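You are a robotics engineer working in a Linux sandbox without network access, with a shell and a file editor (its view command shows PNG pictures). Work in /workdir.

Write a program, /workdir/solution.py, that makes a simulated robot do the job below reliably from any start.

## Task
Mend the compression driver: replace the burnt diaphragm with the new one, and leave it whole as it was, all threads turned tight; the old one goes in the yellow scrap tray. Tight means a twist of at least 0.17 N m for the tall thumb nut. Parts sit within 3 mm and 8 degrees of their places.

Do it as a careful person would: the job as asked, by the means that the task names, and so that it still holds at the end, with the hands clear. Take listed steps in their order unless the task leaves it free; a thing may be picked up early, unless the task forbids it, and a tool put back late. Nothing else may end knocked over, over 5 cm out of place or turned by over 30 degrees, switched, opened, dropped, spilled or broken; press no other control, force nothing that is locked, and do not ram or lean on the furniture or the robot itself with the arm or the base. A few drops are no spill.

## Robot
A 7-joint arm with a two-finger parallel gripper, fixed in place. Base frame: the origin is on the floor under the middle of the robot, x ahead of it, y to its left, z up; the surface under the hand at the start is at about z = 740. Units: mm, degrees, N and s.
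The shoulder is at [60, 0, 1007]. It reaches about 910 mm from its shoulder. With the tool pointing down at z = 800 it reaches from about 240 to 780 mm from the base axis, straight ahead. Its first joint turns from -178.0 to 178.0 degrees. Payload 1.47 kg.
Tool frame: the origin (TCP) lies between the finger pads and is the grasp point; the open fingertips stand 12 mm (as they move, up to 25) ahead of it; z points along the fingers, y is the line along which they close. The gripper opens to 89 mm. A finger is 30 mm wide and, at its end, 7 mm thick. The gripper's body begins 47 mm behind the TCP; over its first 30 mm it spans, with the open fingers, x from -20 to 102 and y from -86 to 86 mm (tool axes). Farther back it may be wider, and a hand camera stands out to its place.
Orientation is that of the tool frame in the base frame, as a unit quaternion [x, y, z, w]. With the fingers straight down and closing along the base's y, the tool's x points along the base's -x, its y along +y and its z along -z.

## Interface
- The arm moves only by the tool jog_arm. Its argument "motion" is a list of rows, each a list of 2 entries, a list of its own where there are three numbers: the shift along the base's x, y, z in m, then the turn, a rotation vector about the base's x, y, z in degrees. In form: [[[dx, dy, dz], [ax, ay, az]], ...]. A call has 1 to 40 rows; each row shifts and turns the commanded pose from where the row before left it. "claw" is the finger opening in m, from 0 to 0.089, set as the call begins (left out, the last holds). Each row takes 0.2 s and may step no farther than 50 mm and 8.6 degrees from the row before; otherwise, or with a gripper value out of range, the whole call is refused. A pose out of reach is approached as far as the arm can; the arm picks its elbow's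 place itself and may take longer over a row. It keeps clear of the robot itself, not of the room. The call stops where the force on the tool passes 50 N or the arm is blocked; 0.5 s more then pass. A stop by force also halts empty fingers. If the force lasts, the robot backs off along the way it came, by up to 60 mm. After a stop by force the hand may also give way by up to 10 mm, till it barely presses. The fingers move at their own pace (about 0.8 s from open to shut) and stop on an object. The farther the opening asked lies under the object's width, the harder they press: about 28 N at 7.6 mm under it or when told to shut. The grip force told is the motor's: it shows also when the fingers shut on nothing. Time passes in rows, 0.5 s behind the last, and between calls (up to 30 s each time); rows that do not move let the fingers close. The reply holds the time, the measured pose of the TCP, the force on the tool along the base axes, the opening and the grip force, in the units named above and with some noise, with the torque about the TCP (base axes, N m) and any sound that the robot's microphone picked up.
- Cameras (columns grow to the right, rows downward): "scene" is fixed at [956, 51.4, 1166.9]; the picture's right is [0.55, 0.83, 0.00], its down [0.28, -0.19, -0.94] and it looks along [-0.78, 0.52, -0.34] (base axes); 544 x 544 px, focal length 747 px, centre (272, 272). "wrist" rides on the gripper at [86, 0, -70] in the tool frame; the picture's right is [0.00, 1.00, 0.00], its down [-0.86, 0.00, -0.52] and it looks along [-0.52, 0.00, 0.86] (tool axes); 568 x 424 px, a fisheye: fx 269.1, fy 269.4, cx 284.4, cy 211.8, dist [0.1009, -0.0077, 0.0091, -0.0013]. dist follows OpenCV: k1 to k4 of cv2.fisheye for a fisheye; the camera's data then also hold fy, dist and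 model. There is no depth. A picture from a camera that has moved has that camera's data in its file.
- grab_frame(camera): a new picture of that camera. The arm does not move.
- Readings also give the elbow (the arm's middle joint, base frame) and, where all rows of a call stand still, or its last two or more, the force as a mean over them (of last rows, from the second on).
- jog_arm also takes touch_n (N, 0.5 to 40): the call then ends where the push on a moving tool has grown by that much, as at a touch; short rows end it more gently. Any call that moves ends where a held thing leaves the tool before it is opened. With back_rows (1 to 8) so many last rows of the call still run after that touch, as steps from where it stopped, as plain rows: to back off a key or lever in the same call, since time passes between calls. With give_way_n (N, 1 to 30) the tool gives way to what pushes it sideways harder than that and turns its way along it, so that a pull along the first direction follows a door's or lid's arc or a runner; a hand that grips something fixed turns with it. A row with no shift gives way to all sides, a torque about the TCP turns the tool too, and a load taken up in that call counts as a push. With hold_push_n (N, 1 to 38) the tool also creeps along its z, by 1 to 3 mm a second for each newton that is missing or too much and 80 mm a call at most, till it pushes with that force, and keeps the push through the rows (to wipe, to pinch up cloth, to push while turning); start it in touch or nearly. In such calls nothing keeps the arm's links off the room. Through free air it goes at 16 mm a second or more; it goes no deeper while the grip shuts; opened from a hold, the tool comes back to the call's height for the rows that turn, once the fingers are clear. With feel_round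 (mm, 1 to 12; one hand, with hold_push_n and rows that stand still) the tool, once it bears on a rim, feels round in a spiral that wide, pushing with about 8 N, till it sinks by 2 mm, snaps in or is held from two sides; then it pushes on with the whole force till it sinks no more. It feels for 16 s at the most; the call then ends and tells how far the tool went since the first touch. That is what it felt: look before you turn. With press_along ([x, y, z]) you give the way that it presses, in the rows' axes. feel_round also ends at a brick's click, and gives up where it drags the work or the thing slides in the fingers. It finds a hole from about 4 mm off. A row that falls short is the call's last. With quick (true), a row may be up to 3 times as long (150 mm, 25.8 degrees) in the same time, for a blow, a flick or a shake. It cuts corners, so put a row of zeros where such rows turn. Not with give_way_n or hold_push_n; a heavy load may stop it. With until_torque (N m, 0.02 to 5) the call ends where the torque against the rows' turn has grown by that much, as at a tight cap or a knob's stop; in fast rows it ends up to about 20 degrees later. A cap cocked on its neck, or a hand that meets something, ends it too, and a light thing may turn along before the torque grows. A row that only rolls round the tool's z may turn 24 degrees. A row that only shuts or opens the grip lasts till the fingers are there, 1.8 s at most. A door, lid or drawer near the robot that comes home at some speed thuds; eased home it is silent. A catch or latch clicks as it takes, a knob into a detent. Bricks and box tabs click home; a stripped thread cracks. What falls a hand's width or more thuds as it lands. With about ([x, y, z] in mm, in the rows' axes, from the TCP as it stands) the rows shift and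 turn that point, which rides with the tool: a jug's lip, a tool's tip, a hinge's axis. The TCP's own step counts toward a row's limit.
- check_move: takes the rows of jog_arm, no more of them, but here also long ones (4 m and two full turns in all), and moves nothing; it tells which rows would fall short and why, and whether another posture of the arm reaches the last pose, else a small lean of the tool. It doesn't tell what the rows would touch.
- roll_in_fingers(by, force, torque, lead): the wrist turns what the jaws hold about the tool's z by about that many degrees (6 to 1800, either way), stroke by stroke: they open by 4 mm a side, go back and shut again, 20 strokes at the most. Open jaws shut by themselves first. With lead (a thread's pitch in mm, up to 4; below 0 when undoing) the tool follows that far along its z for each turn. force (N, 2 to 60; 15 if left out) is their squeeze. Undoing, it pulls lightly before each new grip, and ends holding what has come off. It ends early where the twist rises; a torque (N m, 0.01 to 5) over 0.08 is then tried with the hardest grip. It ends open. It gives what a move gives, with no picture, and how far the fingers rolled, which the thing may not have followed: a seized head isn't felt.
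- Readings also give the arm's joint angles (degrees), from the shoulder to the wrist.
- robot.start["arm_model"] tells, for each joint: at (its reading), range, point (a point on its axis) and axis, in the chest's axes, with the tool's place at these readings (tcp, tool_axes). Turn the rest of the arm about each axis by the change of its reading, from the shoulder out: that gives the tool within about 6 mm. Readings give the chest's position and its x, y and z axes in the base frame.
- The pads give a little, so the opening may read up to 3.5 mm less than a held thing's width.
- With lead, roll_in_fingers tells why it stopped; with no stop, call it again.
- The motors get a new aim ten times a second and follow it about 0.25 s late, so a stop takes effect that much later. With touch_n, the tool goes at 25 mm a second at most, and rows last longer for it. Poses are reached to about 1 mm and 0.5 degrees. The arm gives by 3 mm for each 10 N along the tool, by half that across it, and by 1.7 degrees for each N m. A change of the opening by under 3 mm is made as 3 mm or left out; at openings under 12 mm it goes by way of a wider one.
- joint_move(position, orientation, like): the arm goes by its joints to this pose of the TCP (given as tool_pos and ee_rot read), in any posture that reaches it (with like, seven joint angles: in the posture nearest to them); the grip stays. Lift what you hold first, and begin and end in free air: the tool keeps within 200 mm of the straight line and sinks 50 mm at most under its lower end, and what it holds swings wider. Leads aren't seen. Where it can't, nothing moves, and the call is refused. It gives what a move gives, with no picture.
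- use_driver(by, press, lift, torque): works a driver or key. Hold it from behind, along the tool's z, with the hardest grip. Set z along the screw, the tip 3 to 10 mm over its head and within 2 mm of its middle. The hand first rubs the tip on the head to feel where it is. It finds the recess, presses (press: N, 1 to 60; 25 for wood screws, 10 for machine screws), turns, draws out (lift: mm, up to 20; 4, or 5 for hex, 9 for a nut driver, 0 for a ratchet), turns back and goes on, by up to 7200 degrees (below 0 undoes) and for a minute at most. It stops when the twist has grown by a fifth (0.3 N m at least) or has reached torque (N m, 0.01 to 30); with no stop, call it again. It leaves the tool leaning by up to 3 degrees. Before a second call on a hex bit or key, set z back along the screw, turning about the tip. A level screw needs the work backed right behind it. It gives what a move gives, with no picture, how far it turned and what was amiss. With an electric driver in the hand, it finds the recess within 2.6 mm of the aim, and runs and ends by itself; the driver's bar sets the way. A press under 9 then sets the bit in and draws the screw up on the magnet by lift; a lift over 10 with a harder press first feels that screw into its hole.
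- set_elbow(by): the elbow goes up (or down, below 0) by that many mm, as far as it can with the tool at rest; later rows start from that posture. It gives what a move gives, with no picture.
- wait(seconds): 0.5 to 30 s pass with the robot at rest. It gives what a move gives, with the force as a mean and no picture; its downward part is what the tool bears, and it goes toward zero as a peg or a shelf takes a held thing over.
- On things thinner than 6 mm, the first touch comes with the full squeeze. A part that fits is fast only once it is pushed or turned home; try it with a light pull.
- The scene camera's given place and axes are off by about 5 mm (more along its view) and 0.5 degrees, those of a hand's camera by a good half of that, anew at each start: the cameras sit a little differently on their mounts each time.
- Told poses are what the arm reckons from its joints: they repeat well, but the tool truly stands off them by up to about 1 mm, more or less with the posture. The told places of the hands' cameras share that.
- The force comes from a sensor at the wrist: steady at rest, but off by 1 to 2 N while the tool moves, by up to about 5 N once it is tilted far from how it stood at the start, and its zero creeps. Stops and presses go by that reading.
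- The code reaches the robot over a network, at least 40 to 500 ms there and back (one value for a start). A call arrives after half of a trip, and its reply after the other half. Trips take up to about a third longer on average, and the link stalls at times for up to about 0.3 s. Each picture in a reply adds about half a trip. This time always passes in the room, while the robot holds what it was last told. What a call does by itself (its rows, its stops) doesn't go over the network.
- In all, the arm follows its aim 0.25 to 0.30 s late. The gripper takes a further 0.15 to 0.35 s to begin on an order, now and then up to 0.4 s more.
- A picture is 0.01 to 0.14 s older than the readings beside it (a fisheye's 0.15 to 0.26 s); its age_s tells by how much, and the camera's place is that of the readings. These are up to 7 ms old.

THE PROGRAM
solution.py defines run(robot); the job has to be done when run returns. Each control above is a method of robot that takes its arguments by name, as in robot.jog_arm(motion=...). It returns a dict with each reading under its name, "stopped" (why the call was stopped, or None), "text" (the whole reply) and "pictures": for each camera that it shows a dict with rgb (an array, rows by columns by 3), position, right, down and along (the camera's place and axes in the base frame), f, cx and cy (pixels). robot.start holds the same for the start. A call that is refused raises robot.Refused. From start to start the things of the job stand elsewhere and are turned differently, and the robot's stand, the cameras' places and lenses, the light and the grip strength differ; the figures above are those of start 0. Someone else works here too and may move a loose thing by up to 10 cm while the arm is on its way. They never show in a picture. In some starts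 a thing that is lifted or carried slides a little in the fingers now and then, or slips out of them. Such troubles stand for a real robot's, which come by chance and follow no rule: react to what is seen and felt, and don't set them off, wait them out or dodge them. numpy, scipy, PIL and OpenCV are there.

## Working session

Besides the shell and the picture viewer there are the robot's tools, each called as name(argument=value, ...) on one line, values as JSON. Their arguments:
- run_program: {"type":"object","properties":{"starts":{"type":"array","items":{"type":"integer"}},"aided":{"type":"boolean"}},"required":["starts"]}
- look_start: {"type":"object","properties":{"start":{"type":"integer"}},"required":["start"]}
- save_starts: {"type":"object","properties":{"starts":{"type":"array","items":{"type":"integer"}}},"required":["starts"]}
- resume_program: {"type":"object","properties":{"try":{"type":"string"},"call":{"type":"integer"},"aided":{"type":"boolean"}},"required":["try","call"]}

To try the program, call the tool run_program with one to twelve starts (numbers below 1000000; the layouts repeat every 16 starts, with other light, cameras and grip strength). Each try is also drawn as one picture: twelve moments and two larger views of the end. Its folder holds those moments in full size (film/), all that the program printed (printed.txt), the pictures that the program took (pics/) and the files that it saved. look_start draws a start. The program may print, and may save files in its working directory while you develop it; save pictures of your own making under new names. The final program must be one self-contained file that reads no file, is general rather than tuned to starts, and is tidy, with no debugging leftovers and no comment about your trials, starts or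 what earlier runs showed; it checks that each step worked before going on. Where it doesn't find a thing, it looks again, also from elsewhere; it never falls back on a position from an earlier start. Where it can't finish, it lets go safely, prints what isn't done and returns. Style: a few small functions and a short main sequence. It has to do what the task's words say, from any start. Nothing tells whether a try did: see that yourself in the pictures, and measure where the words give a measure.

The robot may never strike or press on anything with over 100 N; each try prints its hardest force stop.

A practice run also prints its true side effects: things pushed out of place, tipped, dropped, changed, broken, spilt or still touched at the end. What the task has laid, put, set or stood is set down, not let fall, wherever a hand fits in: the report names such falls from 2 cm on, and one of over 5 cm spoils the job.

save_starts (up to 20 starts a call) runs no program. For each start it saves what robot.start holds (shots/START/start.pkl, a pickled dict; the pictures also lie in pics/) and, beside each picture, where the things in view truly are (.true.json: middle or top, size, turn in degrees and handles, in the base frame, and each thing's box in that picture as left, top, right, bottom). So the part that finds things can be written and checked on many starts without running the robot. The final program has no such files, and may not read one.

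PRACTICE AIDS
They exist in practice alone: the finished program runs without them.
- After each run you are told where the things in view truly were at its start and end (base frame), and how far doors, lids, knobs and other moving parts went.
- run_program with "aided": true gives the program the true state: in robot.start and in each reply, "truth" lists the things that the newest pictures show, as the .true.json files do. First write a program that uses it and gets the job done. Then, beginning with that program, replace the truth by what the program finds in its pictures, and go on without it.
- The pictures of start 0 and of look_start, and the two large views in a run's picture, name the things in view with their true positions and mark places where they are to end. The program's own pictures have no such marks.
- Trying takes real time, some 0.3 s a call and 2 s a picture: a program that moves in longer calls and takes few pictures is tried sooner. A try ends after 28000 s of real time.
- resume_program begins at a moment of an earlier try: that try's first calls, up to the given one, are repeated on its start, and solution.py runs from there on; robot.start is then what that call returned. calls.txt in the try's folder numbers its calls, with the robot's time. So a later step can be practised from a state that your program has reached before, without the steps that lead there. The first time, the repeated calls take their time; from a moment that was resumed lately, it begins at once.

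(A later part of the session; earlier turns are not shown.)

```bash
cd /workdir && cat src/1_head* src/2_view*
```

```text
"""Mends the compression driver: nuts and cover off, diaphragm changed, cover and nuts back on."""
import copy
import math
import re
from collections import namedtuple
from contextlib import suppress
from functools import cache
from itertools import product

import cv2
import numpy as np
from scipy.optimize import least_squares, minimize
from scipy.spatial.transform import Rotation

BENCH = 740.0                     # nominal height of the bench top
SHOULDER = np.array([60.0, 0.0])
UP = np.array([0.0, 0.0, 1.0])
ORIGIN = np.zeros(6)


class Trouble(Exception):
    """A step did not work and could not be put right."""


class Slipped(Exception):
    """The held part has left the fingers."""


# ---------------------------------------------------------------- geometry

def wrap(angle, period=360.0):
    return (angle + period / 2) % period - period / 2


def heading(v):
    return math.degrees(math.atan2(v[1], v[0]))


def polar(radius, angle, z=0.0):
    a = np.radians(angle)
    return np.stack(np.broadcast_arrays(radius * np.cos(a), radius * np.sin(a), z), -1)


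def spin(yaw):
    return Rotation.from_euler("z", yaw, degrees=True).as_matrix()


def turn(rotvec):
    return Rotation.from_rotvec(rotvec, degrees=True).as_matrix()


def at(p, z):
    return np.array([p[0], p[1], z], float)


def lattice(*axes):
    return np.stack(np.meshgrid(*axes, indexing="ij"), -1).reshape(-1, len(axes))


def ramp(x, low, high):
    return np.clip((x - low) / (high - low), 0, 1)


def fingertip(gap):
    """How far the fingertips stand ahead of the TCP at this opening."""
    return float(np.interp(gap, [0, 25, 34, 55, 70, 89], [24.3, 25.0, 24.5, 22.1, 18.7, 12.0]))


def frame(pose):
    """Axes of a pose: x, y, z, lean about x and y, heading."""
    return turn([pose[3], pose[4], 0]) @ spin(pose[5])


def upright(p, z, yaw):
    return np.array([p[0], p[1], z, 0, 0, yaw], float)


def leaning(p, lean, way, yaw):
    """A pose whose top leans by an angle toward a heading."""
    return np.r_[p[:3], polar(lean, way + 90)[:2], yaw]


def placed(pose, points):
    return pose[:3] + points @ frame(pose).T


def pose_of(origin, axes, near):
    """The pose with these axes, its heading counted on from near."""
    up = axes[:, 2]
    lean = np.cross(UP, up) * math.degrees(math.acos(min(up[2], 1))) / max(np.hypot(*up[:2]), 1e-9)
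    return np.r_[origin, lean[:2], near + wrap(heading(turn(-lean) @ axes[:, 0]) - near)]


def carried(pose, start, end):
    """Where a pose gets to when it rides along with another from start to end."""
    change = frame(end) @ frame(start).T
    return pose_of(end[:3] + change @ (pose[:3] - start[:3]), change @ frame(pose), pose[5] + end[5] - start[5])


def raised(pose, by):
    return pose + np.r_[by * UP, 0, 0, 0]


def spun(pose, by):
    return pose + np.r_[0, 0, 0, 0, 0, by]


def apart(p, q):
    return np.linalg.norm(np.subtract(p[..., :2], q[..., :2]), axis=-1)


def tilt(pose):
    return math.hypot(pose[3], pose[4])


def bearing(p):
    return heading(np.asarray(p)[:2] - SHOULDER)


# ---------------------------------------------------------------- pictures

def pick(image, pixels):
    """The image's values at any array of pixel positions; zero outside."""
    flat = pixels.reshape(-1, 2).astype(np.float32)
    flat = np.pad(flat, ((0, 256 - len(flat) % 256), (0, 0))).reshape(-1, 256, 2)
    values = cv2.remap(image, flat, None, cv2.INTER_LINEAR).reshape(-1, *image.shape[2:])
    return values[:pixels[..., 0].size].reshape(pixels.shape[:-1] + image.shape[2:])


class View:
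    """A wrist picture with its camera model and colour maps."""

    def __init__(self, picture, tool_pos, tool_axes, gap, mount):
        self.picture, self.tool_pos, self.tool_axes = picture, tool_pos, tool_axes
        self.told_axes = Rotation.from_matrix(np.array([picture[k] for k in ("right", "down", "along")]).T).as_matrix()
        self.rgb = picture["rgb"].astype(np.float32)
        log = np.log(cv2.GaussianBlur(self.rgb, (0, 0), 0.7) + 8)
        self.tint = np.dstack([log[..., 0] - log[..., 1], log[..., 2] - log[..., 1], log[..., 1]])
        self.mount(mount)
        self.free = np.ones(self.rgb.shape[:2], np.float32)
        self.free[int(0.8 * len(self.free)):] = 0
        for side in (-1, 1):
            pad = lattice([-16.5, 16.5], [gap / 2 - 1, gap / 2 + 10], [fingertip(gap) + 1.5, -20])
            link = lattice([-20, 20], [gap / 2 + 2, gap / 2 + 22], [fingertip(gap) - 28, -47])
            for part in (pad, link):
                self.hide(tool_pos + part * [1, side, 1] @ tool_axes.T)

    def mount(self, error):
        """Applies the camera's mounting error: a shift and a turn in tool axes."""
        self.origin = self.picture["position"] + self.tool_axes @ error[:3]
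        self.axes = turn(self.tool_axes @ error[3:]) @ self.told_axes

    def project(self, points):
        q, c = (points - self.origin) @ self.axes, self.picture
        side = np.hypot(q[..., 0], q[..., 1]) + 1e-9
        angle = np.minimum(np.arctan2(side, q[..., 2]), 1.5)
        scale = angle * np.polyval([*c["dist"][::-1], 1], angle ** 2) / side
        return np.stack([c["cx"] + c["f"] * scale * q[..., 0], c["cy"] + c["fy"] * scale * q[..., 1]], -1) - 0.5

    def read(self, image, points):
        return pick(image, self.project(points))

    def hide(self, points):
        """Leaves out the pixels that a convex body covers."""
        cv2.fillConvexPoly(self.free, cv2.convexHull(self.project(points).astype(np.int32)), 0)

    def without(self, bodies):
        """The same view with these convex bodies left out."""
        view = copy.copy(self)
        view.free = self.free.copy()
        for body in bodies:
            view.hide(body)
        return view

    def matte(self):
        """The same view with highlights flattened and colours deepened, for the outline of bright metal."""
        view, log = copy.copy(self), np.log(cv2.GaussianBlur(self.rgb, (0, 0), 0.7) + 8)
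        light = log.mean(2, keepdims=True)
        view.rgb = np.exp(3 * (log - light) + np.minimum(light, np.median(light[self.free == self.free.max()]) - 0.5))
        return view

    def warm_pixels(self):
        """Tints of the pixels most likely to show the bench's wood."""
        pixels = self.tint[self.free > 0]
        pixels = pixels[pixels[:, 2] > np.median(pixels[:, 2]) - 0.5]
        warmth = pixels[:, 0] - pixels[:, 1]
        low, high = np.percentile(warmth, [60, 88])
        return pixels[(warmth > low) & (warmth < high)]

    def paint(self, wood):
        """Makes a soft map of each thing's colour, judged against the tint of the bench."""
        u, v, light = np.moveaxis(self.tint - wood, 2, 0)
        like_wood = (np.hypot(u, v) < 0.06) & (self.free > 0)
        light = light - np.median(light[like_wood] if like_wood.any() else light)
        maps = {
            "blue": ramp(v - u, 0.28, 0.42) * ramp(v, 0.12, 0.22) * ramp(light, 0.3, 0.1),
            "green": ramp(-u, 0.12, 0.2) * ramp(v + 0.5 * u, 0.06, -0.02),
            "red": ramp(u, 0.08, 0.2) * ramp(v + 0.5 * u, -0.02, 0.08),
            "yellow": ramp(-v, 0.18, 0.32) * ramp(light, -0.3, 0.0) * ramp(u + 0.4 * v, 0.08, 0.0),
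            "white": ramp(light, 0.1, 0.28) * ramp(np.hypot(u + 0.09, v - 0.11), 0.16, 0.09),
            "wood": ramp(np.hypot(u, v), 0.11, 0.06) * ramp(light, -0.9, -0.6),
            "brown": ramp(light, -0.25, -0.55) * ramp(u + 0.5 * v, -0.01, 0.04),
            "grey": ramp(np.hypot(u + 0.11, v - 0.08), 0.1, 0.06) * ramp(light, -0.9, -0.6),
            "black": ramp(light, -0.15, -0.5) * ramp(np.hypot(u + 0.11, v - 0.16), 0.17, 0.1),
        }
        self.maps = {name: image.astype(np.float32) for name, image in maps.items()}


# ---------------------------------------------------------------- rough search

def kind(name):
    return name.rstrip(" 1234")


def disc(inner, outer):
    return lambda x, y: (np.hypot(x, y) >= inner) & (np.hypot(x, y) <= outer)


def slab(length, width):
    return lambda x, y: (abs(x) <= length / 2) & (abs(y) <= width / 2)


# colour, height over the bench, where the colour is, its blurred border, its surroundings, turns to try
LOOKS = {
    "driver": ("grey", 50, disc(32, 55), disc(0, 64), disc(0, 80), [0]),
    "cover": ("blue", 16, disc(0, 50), disc(0, 66), disc(0, 85), [0]),
    "new diaphragm": ("red", 10, disc(19, 26), disc(13, 33), disc(0, 42), [0]),
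    "burnt diaphragm": ("brown", 10, disc(0, 26), disc(0, 33), disc(0, 42), [0]),
    "nut": ("black", 40, disc(4, 11), disc(0, 17), disc(0, 25), [0]),
    "stand": ("green", 10, disc(5, 19), disc(0, 24), disc(0, 30), [0]),
    "plate": ("green", 8, slab(97, 97), slab(104, 104), slab(125, 125), range(0, 90, 5)),
    "tray": ("yellow", 26, slab(124, 104), slab(140, 120), slab(165, 145), range(0, 180, 6)),
}


def mosaic(views, colour, near, z, span, cell):
    """A colour's map on a level plane: the plane's points, the map, and where nothing saw it."""
    steps = np.arange(-span, span + 0.1, cell)
    ground = lattice(near[0] + steps, near[1] + steps, [z]).reshape(len(steps), -1, 3)
    total, weight = 0, 1e-9
    for view in views:
        pixels = view.project(ground)
        sharpness = (300 / np.linalg.norm(ground - view.origin, axis=-1)) ** 4 * pick(view.free, pixels)
        total, weight = total + sharpness * pick(view.maps[colour], pixels), weight + sharpness
    return ground, (total / weight).astype(np.float32), (weight < 0.01).astype(np.float32)


def spots(name, views, near, levels, span):
    """Rough poses, with how well they match, of a thing that stands on one of these levels within span of a point."""
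    colour, height, inside, border, around, yaws = LOOKS[kind(name)]
    cell = float(np.clip(span / 100, 1, 4))
    steps, found = cell * np.arange(-int(110 / cell), int(110 / cell) + 1), []
    for level in levels:
        ground, seen, unseen = mosaic(views, colour, near, level + height, span + 110, cell)
        for yaw in yaws:
            x, y, _ = np.moveaxis((lattice(steps, steps, [0]) @ spin(yaw)).reshape(len(steps), -1, 3), 2, 0)
            full, empty = inside(x, y), around(x, y) & ~border(x, y)
            full, empty = full / full.sum(), empty / empty.sum()
            match = cv2.filter2D(seen, -1, full - 1.5 * empty) - cv2.filter2D(unseen, -1, 0.3 * empty)
            peaks = (match > 0.2) & (match == cv2.dilate(match, np.ones((9, 9)))) & (apart(ground, near) <= span)
            found += [(score, upright(p, level, yaw)) for score, p in zip(match[peaks], ground[peaks])]
    return sorted(found, key=lambda sighting: -sighting[0])


def spot(name, views, near, level, span):
    """The rough pose of a thing that shows clearly, or None."""
    return next((pose for score, pose in spots(name, views, near, [level], span) if score > 0.45), None)


def descend(cost, start, steps, tolerance):
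    """Searches from a start, with first steps of these sizes, for where a cost is least."""
    simplex = start + steps * np.eye(len(start) + 1, len(start), -1)
    return minimize(cost, start, method="Nelder-Mead",
                    options={"initial_simplex": simplex, "xatol": 0.5, "fatol": tolerance})


def sheet(across, up):
    """Points of the leaflet's leaning sheet, from the middle of its foot line."""
    return np.stack(np.broadcast_arrays(across, up * 0.5, up * 0.866), -1)


def find_leaflet(views, near):
    """The pose of the leaflet's foot line, from where its white margins lie, or None."""
    across, up = np.linspace(-195, 195, 14), np.linspace(15, 290, 9)
    whites = [cv2.morphologyEx(cv2.blur(view.maps["white"] * view.free, (3, 3)), cv2.MORPH_CLOSE, np.ones((5, 5)))
              for view in views]

    def whiteness(poses, inset):
        x, y, z = np.vstack([sheet(across, inset), sheet(across, 305 - inset),
                             sheet(210 - inset, up), sheet(inset - 210, up)]).T
        points = poses[:, None] * [1, 1, 0] + polar(x, poses[:, 2:], BENCH + z) + polar(y, poses[:, 2:] + 90)
        return sum(view.read(white, points).mean(1) for view, white in zip(views, whites))

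    def contrast(poses, width):
        return whiteness(poses, width) - whiteness(poses, -width)

    steps = np.arange(-400, 401, 25.0)
    poses = lattice(near[0] + steps, near[1] + steps, np.arange(-60, 61, 10.0))
    poses[:, 2] += np.degrees(np.arctan2(poses[:, 1], poses[:, 0] - SHOULDER[0])) - 90
    rough = np.concatenate([contrast(part, 18) for part in np.array_split(poses, 8)])
    fits = []
    for pose in poses[np.argsort(-rough)[:4]]:
        for width in (12, 4):
            fit = descend(lambda x: -contrast(x[None], width)[0], pose, [width, width, width / 3], 0.005)
            pose = fit.x
        fits.append((-fit.fun, upright(pose, BENCH, pose[2])))
    score, pose = max(fits, key=lambda fit: fit[0])
    return pose if score > 0.3 else None


# ---------------------------------------------------------------- exact poses from edges

# Which part of an outline shows: the half near the eye, the far half from above or from beneath,
# all of it, or a cylinder's side.
NEAR, FAR, BENEATH, WHOLE, FLANK = 1, -1, -2, 0, 2


def rim(middle, radius, half=WHOLE):
    """Rows of point, outward direction and half along a level circle."""
    outward = polar(1, np.linspace(0, 360, int(np.clip(4 * radius, 16, 90)), endpoint=False))
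    return np.c_[middle + radius * outward, outward, np.full(len(outward), half)]


def square(middle, size, half=WHOLE):
    """The same along a level square."""
    count = int(np.clip(size / 2, 3, 20))
    side = lattice([size / 2], np.linspace(-0.35, 0.35, count) * size, [0])
    return np.vstack([np.c_[middle + side @ spin(a).T, np.tile(polar(1, a), (count, 1)), np.full(count, half)]
                      for a in range(0, 360, 90)])


def flanks(bottom, top, radius):
    """Rows along the two sides of an upright cylinder, which turn with the eye."""
    return np.array([[x, 0, z, 0, 0, 0, FLANK] for x in (-radius, radius) for z in np.arange(bottom, top, 0.7)])


def shifted(model, by):
    return model + np.r_[by, 0, 0, 0, 0]


def match_edges(view, model, pose, reach):
    """For each model point in sight, the nearest strong edge across the outline."""
    eye = (view.origin - pose[:3]) @ frame(pose)
    facing, hidden = np.sum(model[:, 3:6] * (eye - model[:, :3]), 1), np.where(model[:, 2] < eye[2], BENEATH, FAR)
    model = model[(facing * model[:, 6] >= 0) & (model[:, 6] != hidden)]
    flank = model[:, 6:] == FLANK
    points = np.where(flank, model[:, :3] @ spin(heading(eye) + 90).T, model[:, :3])
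    pixels = view.project(placed(pose, points))
    along = view.project(placed(pose, points + 0.1 * np.where(flank, UP, np.cross(UP, model[:, 3:6])))) - pixels
    along /= np.linalg.norm(along, axis=1, keepdims=True)
    normals, steps = along[:, ::-1] * [1, -1], np.arange(-reach - 1, reach + 1.01, 0.5)
    lines = pixels[:, None] + steps[:, None] * normals[:, None]
    profile = np.sqrt(sum(pick(view.rgb, lines + s * along[:, None]) for s in (-0.8, 0, 0.8)) / 3 + 4)
    slope = np.linalg.norm(profile[:, 2:] - profile[:, :-2], axis=2)
    peak = (slope[:, 1:-1] >= slope[:, 2:]) & (slope[:, 1:-1] >= slope[:, :-2])
    best = (slope[:, 1:-1] * peak * np.exp(-0.5 * (steps[2:-2] / reach) ** 2)).argmax(1)
    before, top, after = (slope[np.arange(len(best)), best + k] for k in range(3))
    shift = steps[best + 2] + 0.25 * (after - before) / np.maximum(2 * top - before - after, 1e-6) * peak.any(1)
    shown = pick(view.free, lines).min(1) > 0.9
    targets, weights = pixels + shift[:, None] * normals, ramp(top, 0.25, 1) * peak.any(1)
    return points[shown], normals[shown], targets[shown], weights[shown]


def fit_part(views, model, start, spread, mount=None, reaches=(8, 5, 3, 2), facing=0.0):
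    """Fits a part's pose to its edges, and the camera's mounting error if given; also tells the share that fits.

    The spread says how far the pose may lie from the start, in axes that face a given way.
    """
    spread = np.r_[spread, [] if mount is None else [3, 3, 0.01, 0.3, 0.3, 0.3]]
    axes = spin(facing)

    def unpack(x):
        x = x * spread
        pose = start + np.r_[axes @ x[:3], axes @ x[3:6]]
        return pose if mount is None else np.r_[pose, mount + x[6:]]

    def misses(fit):
        for view in views if mount is not None else ():
            view.mount(fit[6:])
        return np.concatenate([np.sum((view.project(placed(fit, points)) - targets) * normals, 1)
                               for view, (points, normals, targets, _) in zip(views, matches)])

    def cost(x):
        miss = misses(unpack(x))
        return np.r_[np.sqrt(weights) * miss / (1 + (5 * miss / reach) ** 2) ** 0.4, x]

    x = np.zeros(len(spread))
    for reach in reaches:
        matches = [match_edges(view, model, unpack(x)[:6], reach) for view in views]
        weights = np.concatenate([match[3] for match in matches])
        x = least_squares(cost, x, x_scale=np.minimum(1 / spread, 1), max_nfev=20).x
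    return unpack(x), float(np.sum((abs(misses(unpack(x))) < 0.8) & (weights > 0.2)) / max(len(weights), 20))


def best_turn(views, marks, pose, turns):
    """The pose, turned by the angle at which its marks lie on the strongest edges."""
    poses = [spun(pose, angle) for angle in turns]
    return max(poses, key=lambda pose: sum(match_edges(view, marks, pose, 1)[3].sum() for view in views))
```

```bash
cd /workdir && cat src/3_arm* src/4_room*
```

```text
# ---------------------------------------------------------------- the arm

SQUEEZE = 12.0                    # the opening asked lies this far under a held thing's width
SHORT = "out of reach"


def rows(poses):
    """The shifts and turns that lead from each pose to the next."""
    turns = [Rotation.from_matrix(frame(b) @ frame(a).T).as_rotvec(degrees=True) for a, b in zip(poses, poses[1:])]
    return np.stack([np.diff(poses, axis=0)[:, :3] / 1000, np.round(turns, 5)], 1).tolist()


class Arm:
    """Moves the tool between poses; keeps the pose it was last told and the width of what it holds."""

    def __init__(self, robot):
        self.robot, self.aim, self.width, self.tare = robot, np.zeros(6), None, np.zeros(3)
        self.note(robot.start)
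        self.aim[5] = bearing(self.pos) - self.joints[6]
        self.aim = self.pose()

    def note(self, reply):
        self.reply, self.joints = reply, reply["joint angles"]
        self.stopped = reply["stopped"] or (SHORT if SHORT in reply["text"] else None)
        if "near the robot's body" in reply["text"]:
            self.stopped = SHORT
        self.pos, self.gap = np.array(reply["tool_pos"], float), reply["finger_gap"]
        self.axes = Rotation.from_quat(reply["ee_rot"]).as_matrix()
        self.force = np.array(reply.get("mean force", reply["ft_force"]), float) - self.tare
        self.twist = reply["moment"][2]

    def pose(self):
        return pose_of(self.pos, self.axes * [1, -1, -1], self.aim[5])

    def steps(self, stations, step=35.0):
        """Poses from the aim through the stations, each within a row of the one before."""
        poses = [self.aim]
        for station in stations:
            change = station - poses[-1]
            angle = 7.2 if change[:5].any() else 24
            count = max(np.linalg.norm(change[:3]) / step, np.linalg.norm(change[3:]) / angle)
            poses += list(np.linspace(poses[-1], station, 1 + math.ceil(count))[1:])
        return poses

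    def reaches(self, stations):
        poses = self.steps(stations)
        motion = rows(poses[::math.ceil(len(poses) / 39)] + poses[-1:])
        return "fall short" not in self.robot.check_move(motion=motion)["text"]

    def go(self, *stations, step=35.0, grip=None, rest=0, **options):
        """Moves through the stations, after setting the grip; tells whether it got to the end."""
        poses = self.steps(stations, step)
        if grip is not None:
            poses, options["claw"] = poses[:1] * 3 + poses, min(grip, 89) / 1000
        poses += poses[-1:] * max(rest, 2 - len(poses))
        for first in range(0, len(poses) - 1, 40):
            part = poses[first:first + 41]
            self.note(self.robot.jog_arm(motion=rows(part), **options))
            self.aim = part[-1].copy()
            if self.stopped:
                self.resume(part)
            if self.width and (self.gap < self.width - 4 or "left the tool" in (self.stopped or "")):
                self.width = None
                raise Slipped
            if self.stopped:
                return False
        return True

    def resume(self, poses):
        """Takes up the aim where a call was stopped on its way through the poses."""
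        row = re.search(r"row (\d+)", self.reply["text"])
        self.aim = poses[min(int(row[1]), len(poses) - 1) if row else -1].copy()
        moved = (np.ptp(poses, axis=0) > 1e-6) | ("on the row's line" not in self.stopped)
        self.aim[moved] = self.pose()[moved]

    def shift(self, by, **options):
        return self.go(self.aim + np.r_[by, np.zeros(6 - len(by))], **options)

    def raise_elbow(self):
        """Brings the elbow back up into the arm's plane, from which moves and turns let it wander."""
        if abs(self.joints[2]) > 30:
            self.note(self.robot.set_elbow(by=300))

    def is_twisted(self):
        """Whether the wrist's range of turn is no longer centred on the arm."""
        return abs(wrap(bearing(self.aim) - self.aim[5] - self.joints[6])) > 25

    def untwist(self):
        """Takes up the plain posture by a joint move, which may swing wide."""
        way = bearing(self.aim)
        plain = upright(SHOULDER + polar(380, way)[:2], self.aim[2], way)
        quaternion = Rotation.from_matrix(frame(plain) * [1, -1, -1]).as_quat()
        with suppress(self.robot.Refused):
            self.note(self.robot.joint_move(position=plain[:3].tolist(), orientation=quaternion.tolist(),
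                                            like=[way, 0, 0, 110, 0, 70, 0]))
            self.aim = plain

    def grasp(self, width):
        """Shuts the fingers on a thing of this width; tells whether it is between them."""
        self.go(grip=width - SQUEEZE, rest=2)
        self.width = self.gap if abs(self.gap - width) < 3.5 else None
        return self.width is not None

    def release(self, gap):
        self.width = None
        self.stand(grip=gap)

    def stand(self, grip=None):
        """Comes to rest in free air, where the force is nought and the aim agrees with the measured position."""
        self.go(grip=grip, rest=2)
        self.tare = self.tare + self.force
        if np.linalg.norm(self.aim[:3] - self.pos) > 1.5:
            self.aim[:3] = self.pos

    def rest(self):
        """Stands still for a moment; tells the twist on the tool."""
        self.go()
        return self.twist

    def settle(self, target):
        """Brings the measured position close to the target's, in free air."""
        self.go(target, rest=2)
        for _ in range(2):
            if apart(target, self.pos) > 0.6:
                self.shift(0.7 * at(target[:3] - self.pos, 0), rest=2)

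    def touch_down(self, lowest, push=3.0):
        """Goes down slowly until the tool bears on something; tells whether it does."""
        return not self.shift((lowest - self.aim[2]) * UP, step=2.0, touch_n=push)

    def feel_round(self):
        self.go(rest=4, hold_push_n=6, feel_round=4, press_along=[0, 0, -1])
        self.aim = self.pose()

    def photograph(self, mount):
        self.stand()
        picture = self.robot.grab_frame(camera="wrist")["pictures"]["wrist"]
        return View(picture, self.pos, self.axes, self.gap, mount)


# ---------------------------------------------------------------- the things

STUDS = polar(46.65, [45, 135, 225, 315])         # in the driver's frame
PINS = polar(38.9, [45, 135, 225, 315])           # in the parking plate's frame
PLATE_TOP, TRAY_FLOOR, DRIVER_TOP, FLANGE_TOP, KNOB_TOP, NUT_TOP = 8.2, 4.0, 50.0, 58.0, 87.4, 100.0
NUTS = ["nut 1", "nut 2", "nut 3", "nut 4"]

NUT_HEAD = np.vstack([rim(41.9 * UP, 12.5, FAR), rim(29.6 * UP, 12.5, NEAR), rim(41.8 * UP, 2.6)])
SEATED_HEADS = [shifted(NUT_HEAD, stud + FLANGE_TOP * UP) for stud in STUDS]
CLOSED_DRIVER = np.vstack([*SEATED_HEADS, rim(57.6 * UP, 57.2, FAR), rim(73.1 * UP, 33)])
PLATE = np.vstack([square(PLATE_TOP * UP, 100, FAR), square(0 * UP, 100, NEAR)]
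                  + [rim(screw, 3.7) for screw in lattice([-43, 43], [-43, 43], [PLATE_TOP])]
                  + [rim(pin + 20.2 * UP, 1.15, FAR) for pin in PINS])
LOCATING_PINS = np.vstack([rim(polar(22.6, angle, 56), 1.3) for angle in (90, 270)])

# Edges that show at any turn, edges that tell the turn, the turn after which it looks the same;
# the least tilt that pictures can tell; its radius and height; the TCP's height and the opening when it is held.
Part = namedtuple("Part", "outline marks period wobble radius top grip width")
DIAPHRAGM = Part(
    outline=np.vstack([rim(8.9 * UP, 27.85, FAR), rim(9.3 * UP, 27.5, NEAR), rim(0.7 * UP, 27.7, NEAR),
                       rim(9.9 * UP, 18, NEAR)]),
    marks=np.vstack([rim(polar(22.87, angle, 8.9), 2.1) for angle in (90, 270)]
                    + [square(polar(22.8, angle, 10), 6.2) for angle in (0, 180)]),
    period=180, wobble=2.5, radius=28, top=10, grip=24.2, width=55.3)
COVER = Part(
    outline=np.vstack([rim(8.3 * UP, 56.8, FAR), rim(0 * UP, 56.8, NEAR), rim(22.9 * UP, 32.9), rim(36.3 * UP, 17.85)]),
    marks=np.vstack([rim(stud + 8.3 * UP, 3.8) for stud in STUDS]),
    period=90, wobble=1.5, radius=57, top=23, grip=48.6, width=36.0)
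NUT = Part(
    outline=np.vstack([NUT_HEAD, rim(41.2 * UP, 11.8, NEAR), rim(0 * UP, 5.8, NEAR)]),
    marks=None, period=None, wobble=5, radius=12.5, top=42, grip=55.0, width=24.8)
DRIVER = Part(
    outline=rim(DRIVER_TOP * UP, 58.4),
    marks=np.vstack([rim(stud + 66.9 * UP, 1.5, FAR) for stud in STUDS]),
    period=90, wobble=9, radius=60, top=50, grip=None, width=None)
PARTS = {"new diaphragm": DIAPHRAGM, "burnt diaphragm": DIAPHRAGM, "cover": COVER, "nut": NUT, "driver": DRIVER}


def edges(part):
    return part.outline if part.marks is None else np.vstack([part.outline, part.marks])


def posts_at(points, radius, top):
    return [[p[0], p[1], top, radius] for p in points]


# each thing as upright cylinders: x, y, top, radius
POSTS = {
    "driver": [[0, 0, DRIVER_TOP, 60]] + posts_at(STUDS, 2.5, 67),
    "cover": [[0, 0, 8.3, 57], [0, 0, 23, 33], [0, 0, 37.4, 18]],
    "new diaphragm": [[0, 0, 10, 28], [0, 0, 16, 14]],
    "burnt diaphragm": [[0, 0, 10, 28], [0, 0, 16, 14]],
    "nut": [[0, 0, 42, 12.5]],
    "stand": [[0, 0, 11, 22]],
    "plate": posts_at(lattice(*[np.linspace(-42, 42, 8)] * 2), 9, PLATE_TOP) + posts_at(PINS, 2, 20.2),
    "tray": (posts_at(lattice([-63, 63], np.linspace(-53, 53, 16)), 4, 29)
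             + posts_at(lattice(np.linspace(-63, 63, 18), [-53, 53]), 4, 29)),
}


def hand_points(gap):
    """Points on the outside of the hand, with z up from the TCP."""
    inner, tip = gap / 2, fingertip(gap)
    boxes = [([-15, 15], [inner, inner + 7], [-tip]),                 # fingertip
             ([-17, 17], [inner, inner + 14], [13 - tip, 15]),        # finger
             ([-12, 12], [inner, inner + 22], [20]),                  # hinge
             ([-10, 10], [inner, 53 + 0.4 * gap], [45, 65]),          # knuckle
             ([-28, 28], [0, 52], [47]),                              # palm
             ([-38, 38], [0, 54], [110, 170]),                        # body
             ([-58, -40], [0, 16], [82, 127]),                        # box on its back
             ([75, 108], [0, 16], [66, 100]),                         # camera
             ([-45, 45], [0, 45], [230, 290])]                        # wrist
    half = np.vstack([lattice(np.linspace(*x, 5), np.linspace(*y, 3), z) for x, y, z in boxes])
    return np.vstack([half, half * [1, -1, 1]])


# ---------------------------------------------------------------- the room

MARGIN = 10.0                                     # kept between the hand and the leaflet or wall
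BERTH, LOW_BERTH = 22.0, 12.0                     # kept from all things on the way, with an empty hand and with a load


class Room:
    """What is known of the bench, and moves that keep clear of all that stands on it."""

    def __init__(self, arm):
        self.arm, self.mount, self.level = arm, np.zeros(6), BENCH
        self.wood, self.leaflet, self.overview = None, None, []
        self.inward, self.depth = None, None      # the way across the bench; its front edge and the wall along that way
        self.places = {}                          # the pose of each thing that is not in the hand
        self.held, self.hold = None, None         # the part in the hand, and its pose there

    def load(self):
        return PARTS[kind(self.held)] if self.arm.width else None

    def look(self):
        view = self.arm.photograph(self.mount)
        if self.wood is not None:
            self.prepare(view)
        return view

    def prepare(self, view):
        view.paint(self.wood)
        if self.leaflet is not None:
            across = np.linspace(-214, 214, 9)
            face, foot = sheet(*lattice(across, np.linspace(0, 310, 7)).T), lattice(across, [190], [0])
            view.hide(placed(self.leaflet, np.vstack([face, foot])))

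    def floor(self, p, but=None):
        """The height of what a part would stand on at a point."""
        posts = self.posts(but)
        return posts[(apart(posts, p) < posts[:, 3]) & (posts[:, 3] > 5), 2].max()

    def posts(self, but=None):
        """The bench and the things on it as rows of x, y, top and radius."""
        shapes = [(pose, np.array(POSTS[kind(name)], float)) for name, pose in self.places.items() if name != but]
        things = [np.c_[placed(pose, shape[:, :3]), shape[:, 3]] for pose, shape in shapes]
        return np.vstack([[0, 0, self.level, 2000]] + things)

    def body(self, gap):
        """Points on the hand at this opening, and on the part that it holds."""
        load = [placed(self.hold, self.load().outline[::3, :3])] if self.load() else []
        return np.vstack([hand_points(gap)] + load)

    def clearance(self, poses, points):
        """How far these points of the hand stay from the leaflet and the wall at each pose."""
        points = np.array([placed(pose, points) for pose in poses])
        least = np.full(len(poses), 500.0)
        if self.leaflet is not None:
            x, y, z = np.moveaxis((points - self.leaflet[:3]) @ frame(self.leaflet), 2, 0)
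            outside = np.stack([abs(x) - 210, np.max([0.5 * z - 0.866 * y, z - 265, y - 193], 0)])
            least = (np.linalg.norm(np.maximum(outside, 0), axis=0) + np.minimum(outside.max(0), 0)).min(1)
        if self.depth is not None:
            least = np.minimum(least, (self.depth[1] - points @ self.inward).min(1))
        return least

    def space(self, poses, points, above, but=None):
        """How far, sideways, these points of the hand stay from all that reaches up to them."""
        posts, least = self.posts(but), []
        for pose in poses:
            hand = placed(pose, points)
            hand = hand[hand[:, 2] < posts[:, 2].max() + above, None]
            gaps = np.where(hand[..., 2] < posts[:, 2] + above, apart(hand, posts) - posts[:, 3], 99)
            least.append(gaps.min(initial=99))
        return np.array(least)

    def path(self, route, points):
        """Poses in short steps along a route, each high enough for these points to pass over all that is near.

        A load goes slowly and no higher than it must, so that it would not fall far.
        """
        step, berth = (14, LOW_BERTH) if self.load() else (25, BERTH)
        poses, posts = route[:1], self.posts()
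        for a, b in zip(route, route[1:]):
            count = max(apart(a, b) / step, np.linalg.norm((b - a)[3:]) / 7, 1)
            poses = np.vstack([poses, np.linspace(a, b, 1 + math.ceil(count))[1:]])
        posts[0, 2] += 6
        lacks = [np.where(apart(hand, posts) < posts[:, 3] + berth, posts[:, 2] + berth - hand[..., 2], -999).max()
                 for hand in (placed(pose, points[points[:, 2] < 130])[:, None] for pose in poses)]
        steps = abs(np.arange(len(poses)) - np.arange(len(poses))[:, None])
        lowest = (poses[:, 2] + lacks - 20 * np.maximum(steps - 1, 0)).max(1)
        poses[:, 2] = lowest if self.load() else np.maximum(lowest, poses[:, 2])
        return poses

    def routes(self, start, goal, points):
        """Paths clear of the leaflet and the wall, with any load over the bench; the lowest and straightest first."""
        routes = [[start, goal], [start, np.r_[start[:3], goal[3:]], goal], [start, np.r_[goal[:3], start[3:]], goal]]
        depths, inward = np.array([start[:3], goal[:3]]) @ self.inward, np.r_[self.inward, 0, 0, 0]
        for away in (20, 50, 90, 140):
            corners = np.array([start, goal]) - np.outer(depths - depths.min() + away - 15, inward)
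            routes += [[start, (start + goal) / 2 - 1.5 * away * inward, goal], [start, *corners, goal]]
        paths = cache(lambda k: self.path(routes[k], points))
        for floor, k in product((0, 120, 170, 240), range(len(routes))):
            poses = np.maximum(paths(k), np.r_[-np.inf, -np.inf, self.level + floor, [-np.inf] * 3])
            wrist = 175 - abs(poses[:, 5] - [bearing(pose) for pose in poses])
            inside = poses[:, :3] @ self.inward - self.depth[0] if self.load() else np.full(len(poses), 99)
            needs = ((self.clearance(poses, points), 25), (apart(poses, SHOULDER), 240), (wrist, 15), (inside, 70))
            if all(has.min() >= min(need, has[0] - 3, has[-1] - 3) for has, need in needs):
                yield [*poses, goal]
        yield [np.r_[pose[:2], self.level + 360, pose[3:]] for pose in (start, goal)] + [goal]

    def follow(self, goal, grip=None):
        """Goes by the first route that the arm can take; tells whether there is one."""
        arm = self.arm
        route = next(filter(arm.reaches, self.routes(arm.aim, goal, self.body(max(arm.gap, grip or 0)))), None)
        LOG("route", self.held, np.array(route)[:, 2].max() - self.level, (np.array(route)[:, :3] @ self.inward).min() - self.depth[0]) if route and self.load() else None
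        if route and not arm.go(*route, grip=grip) and arm.stopped != SHORT:
            raise Trouble("the hand met something on its way")
        return route is not None and not arm.stopped

    def straighten(self):
        """Puts the arm's posture right, if need be high over the bench and away from the wall."""
        arm = self.arm
        arm.raise_elbow()
        if arm.is_twisted():
            high = np.r_[SHOULDER + polar(380, bearing(arm.aim))[:2], self.level + 360, arm.aim[3:]]
            if not self.follow(high):
                arm.shift((high[2] - arm.aim[2]) * UP, touch_n=10)
            if arm.pos[2] > self.level + 300:
                arm.untwist()

    def travel(self, goal, grip=None):
        """Goes over and round all that is in the way to the goal; tells whether the arm reaches it."""
        points = self.body(self.arm.gap if grip is None else grip)
        if self.clearance([goal], points) < 0 or self.space([goal], points, -3) < 0:
            return False
        for attempt in range(2):
            if attempt or not (self.load() or tilt(self.arm.aim) > 3):
                self.straighten()
            if self.follow(goal, grip):
                if not self.load():
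                    self.arm.raise_elbow()
                return True
        return False

    def lookouts(self, p, rise, ahead, points):
        """Poses, by heading, from which the camera can look at a point; higher and farther out where room is short."""
        yaws = bearing(p) + np.arange(-150, 151, 10.0)
        for extra in (0, 25, 50, 100, 200):
            over = p + rise * UP + extra * (UP - self.inward / 2)
            poses = np.array([upright(over - polar(ahead, yaw), over[2], yaw) for yaw in yaws])
            radius = apart(poses, SHOULDER)
            free = (self.clearance(poses, points) > 1.5 * MARGIN) & (self.space(poses, points, 12) > 12)
            free &= (radius > 210) & (radius < 705 - (over[2] - BENCH - 120) / 3)
            if free.sum() >= 6:
                return poses[free]
        raise Trouble("the hand has no room to look")

    def look_round(self, p, *plan):
        """Pictures of a point, each from a height and a distance, at headings spread as widely as there is room."""
        arm, part, views = self.arm, self.load(), []
        gap = 70 if part is None else arm.gap
        for k, (rise, ahead) in enumerate(plan):
            poses = self.lookouts(p, rise, ahead, self.body(gap))
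            if not views:
                flip = abs(poses[0, 5] - arm.aim[5]) > abs(poses[-1, 5] - arm.aim[5])
            share = np.linspace(0.15, 0.85, len(plan))[::-1 if flip else 1][k]
            yaw = poses[round(share * (len(poses) - 1)), 5] if len(plan) > 1 else arm.aim[5]
            for pose in poses[np.argsort(abs(poses[:, 5] - yaw))[:16:5]]:
                if self.travel(pose, grip=gap if abs(arm.gap - gap) > 3 else None):
                    break
            views.append(self.look())
            if part is not None:
                views[-1].hide(placed(carried(self.hold, ORIGIN, arm.pose()), part.outline[:, :3] * [1.1, 1.1, 1]))
        return views

    def assemble(self, driver):
        """Notes where the parts of the closed driver are."""
        top = raised(driver, DRIVER_TOP)
        self.places.update({"driver": driver, "burnt diaphragm": top, "cover": top.copy()})
        for nut, stud in zip(NUTS, placed(driver, STUDS)):
            self.places[nut] = upright(stud, driver[2] + FLANGE_TOP, 0)


# ---------------------------------------------------------------- finding the things

def overlook(room, direction):
    """Pictures from high up, all round a place near enough to the robot to be clear of any wall."""
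    arm, height, radius = room.arm, BENCH + 330, 390
    side = math.copysign(1, arm.aim[5] - bearing(arm.aim))
    now = [apart(arm.aim, SHOULDER), bearing(arm.aim), arm.aim[5]]
    arc = np.linspace(now, [radius, direction, direction + 135 * side], 5)
    arc[1:, 0] = np.minimum(arc[1:, 0], max(arc[0, 0] - 60, radius))
    if not arm.go(*[upright(SHOULDER + polar(r, a)[:2], height, yaw) for r, a, yaw in arc], step=45):
        raise Trouble("the hand met something on its way")
    views = []
    for yaw in (135, 60, -60, -135):
        arm.go(upright(arm.aim, height, direction + side * yaw))
        views.append(room.look())
    return views


def search(room, wanted):
    """Looks over the bench from above until all wanted things, each on its level, are seen; tells their rough poses."""
    scene, views, found = room.arm.robot.start["pictures"]["scene"], room.overview, dict.fromkeys(wanted)
    middle = scene["position"] + scene["along"] * (BENCH + 50 - scene["position"][2]) / scene["along"][2]
    for direction in bearing(middle) + np.array([0, 30, -30, 65, -65]):
        views += overlook(room, direction)
        near = at(SHOULDER + polar(500, direction)[:2], BENCH)
        if room.wood is None:
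            room.wood = np.median(np.vstack([view.warm_pixels() for view in views]), 0)
        for view in views:
            view.paint(room.wood)
        room.leaflet = find_leaflet(views[-4:], near) if room.leaflet is None else room.leaflet
        for view in views:
            room.prepare(view)
        for name, level in wanted.items():
            found[name] = spot(name, views, near, level, 650) if found[name] is None else found[name]
        missing = [name for name in wanted if found[name] is None]
        if room.leaflet is not None and not missing:
            break
    if missing:
        raise Trouble("did not find the " + " or the ".join(missing))
    return found


def survey(room):
    """Notes roughly where the things of the job, the leaflet and the bench's edges are."""
    room.arm.go(upright(room.arm.aim, BENCH + 330, room.arm.aim[5]), grip=89)
    room.places = search(room, {"cover": BENCH + DRIVER_TOP, "plate": BENCH, "new diaphragm": BENCH, "tray": BENCH})
    room.assemble(upright(room.places["cover"], BENCH, 0))
    stand = spot("stand", room.overview, room.places["plate"], BENCH, 300)
    if stand is not None:
        room.places["stand"] = stand
    room.places["plate"], _ = fit_part(room.overview, PLATE, room.places["plate"], [10, 10, 0.01, 0.01, 0.01, 8])
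    find_edges(room)


def find_edges(room):
    """Finds the bench's front edge and its back edge, behind which the wall stands."""
    middle = np.mean([pose[:3] for pose in room.places.values()], 0)
    ground, wood, _ = mosaic(room.overview, "wood", middle, BENCH, 450, 5)
    bench = ground[cv2.erode((wood > 0.5).astype(np.uint8), np.ones((3, 3))) > 0]
    back = room.leaflet[5] + 90 if room.leaflet is not None else bearing(middle)
    room.inward = polar(1, back + wrap(room.places["plate"][5] - back, 90))
    things = [pose[:3] @ room.inward for pose in room.places.values()]
    counts, depths = np.histogram(bench @ room.inward, middle @ room.inward + np.arange(-450, 451, 10))
    front, rear = depths[np.argmax(counts > 0.5 * counts.max())] - 5, np.percentile(bench @ room.inward, 99.5) + 10
    room.depth = min(front, min(things) - 30), max(rear, max(things) + 60)
    LOG("edges", room.inward, front, rear)


def nut_heading(views, middle):
    """The closed driver's rough heading, from where the black heads of its nuts show."""
    heads = STUDS[:, None] + polar(8, np.arange(0, 360, 45), NUT_TOP)

    def blackness(yaw):
        return sum(view.read(view.maps["black"], middle + heads @ spin(yaw).T).sum() for view in views)

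    return max(range(0, 90, 3), key=blackness)


def calibrate(room):
    """Finds the closed driver exactly, and with it how the camera really sits on the hand."""
    for rise in (45, 70, 55):
        driver = room.places["driver"]
        views = room.look_round(driver[:3] + NUT_TOP * UP, (rise, 20), (rise + 10, 80), (rise + 55, 5), (rise, 20))
        cover = spot("cover", views, driver, room.level + DRIVER_TOP, 150)
        if cover is None:
            continue
        driver = upright(cover, room.level, nut_heading(views, at(cover, room.level)))
        fit, share = fit_part(views, CLOSED_DRIVER, driver, [10, 10, 10, 0.01, 0.01, 5], room.mount, (12, 8, 5, 3, 2))
        LOG("calib", driver, fit, share)
        room.assemble(upright(fit, room.level, fit[5]) if share > 0.45 else driver)
        if share > 0.45:
            room.level = feel_knob(room, fit[:6]) - KNOB_TOP
            room.mount = raised(fit[6:], fit[2] - room.level)
            room.assemble(upright(fit, room.level, fit[5]))
            LOG("level", room.level, room.mount)
            return
    raise Trouble("could not make out the driver")


def feel_knob(room, driver):
    """The height of the cover's knob, as the shut fingers feel it between the nuts."""
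    arm, expected = room.arm, np.array([driver[2], room.level]) + KNOB_TOP + fingertip(0)
    yaws = [yaw for yaw in driver[5] + np.arange(-360, 361, 90) if abs(yaw - bearing(driver)) < 150]
    poses = np.array([upright(driver, expected.min(), yaw) for yaw in yaws])
    ease = np.minimum(room.clearance(poses, hand_points(0)), 30) - abs(poses[:, 5] - arm.aim[5]) / 50
    for pose in poses[np.argsort(-ease)]:
        if room.travel(upright(pose, expected.max() + 14, pose[5]), grip=0) and arm.touch_down(pose[2] - 10):
            height = arm.pos[2] - fingertip(0)
            arm.shift(35 * UP)
            return height
    raise Trouble("did not feel the driver where it was seen")


def find_plate(room):
    """Finds the plate with the pins on which the nuts wait.

    The first stud is then the one nearest to the plate, and the first pin the one farthest from the driver.
    """
    for rise in (60, 90, 50):
        plate = room.places["plate"]
        views = room.look_round(plate[:3] + PLATE_TOP * UP, (rise, 30), (rise + 10, 50), (rise, 30))
        rough = spot("plate", views, plate, room.level, 40)
        plate, share = fit_part(views, PLATE, plate if rough is None else rough, [5, 5, 0.3, 0.01, 0.01, 5])
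        LOG("plate", plate, share)
        if share > 0.4:
            driver = room.places["driver"]
            way = heading(plate - driver) - heading(STUDS[0])
            room.places["plate"] = upright(plate, plate[2], way + wrap(plate[5] - way, 90))
            room.assemble(upright(driver, driver[2], way + wrap(driver[5] - way, 90)))
            find_edges(room)
            return
    raise Trouble("could not make out the plate for the nuts")
```

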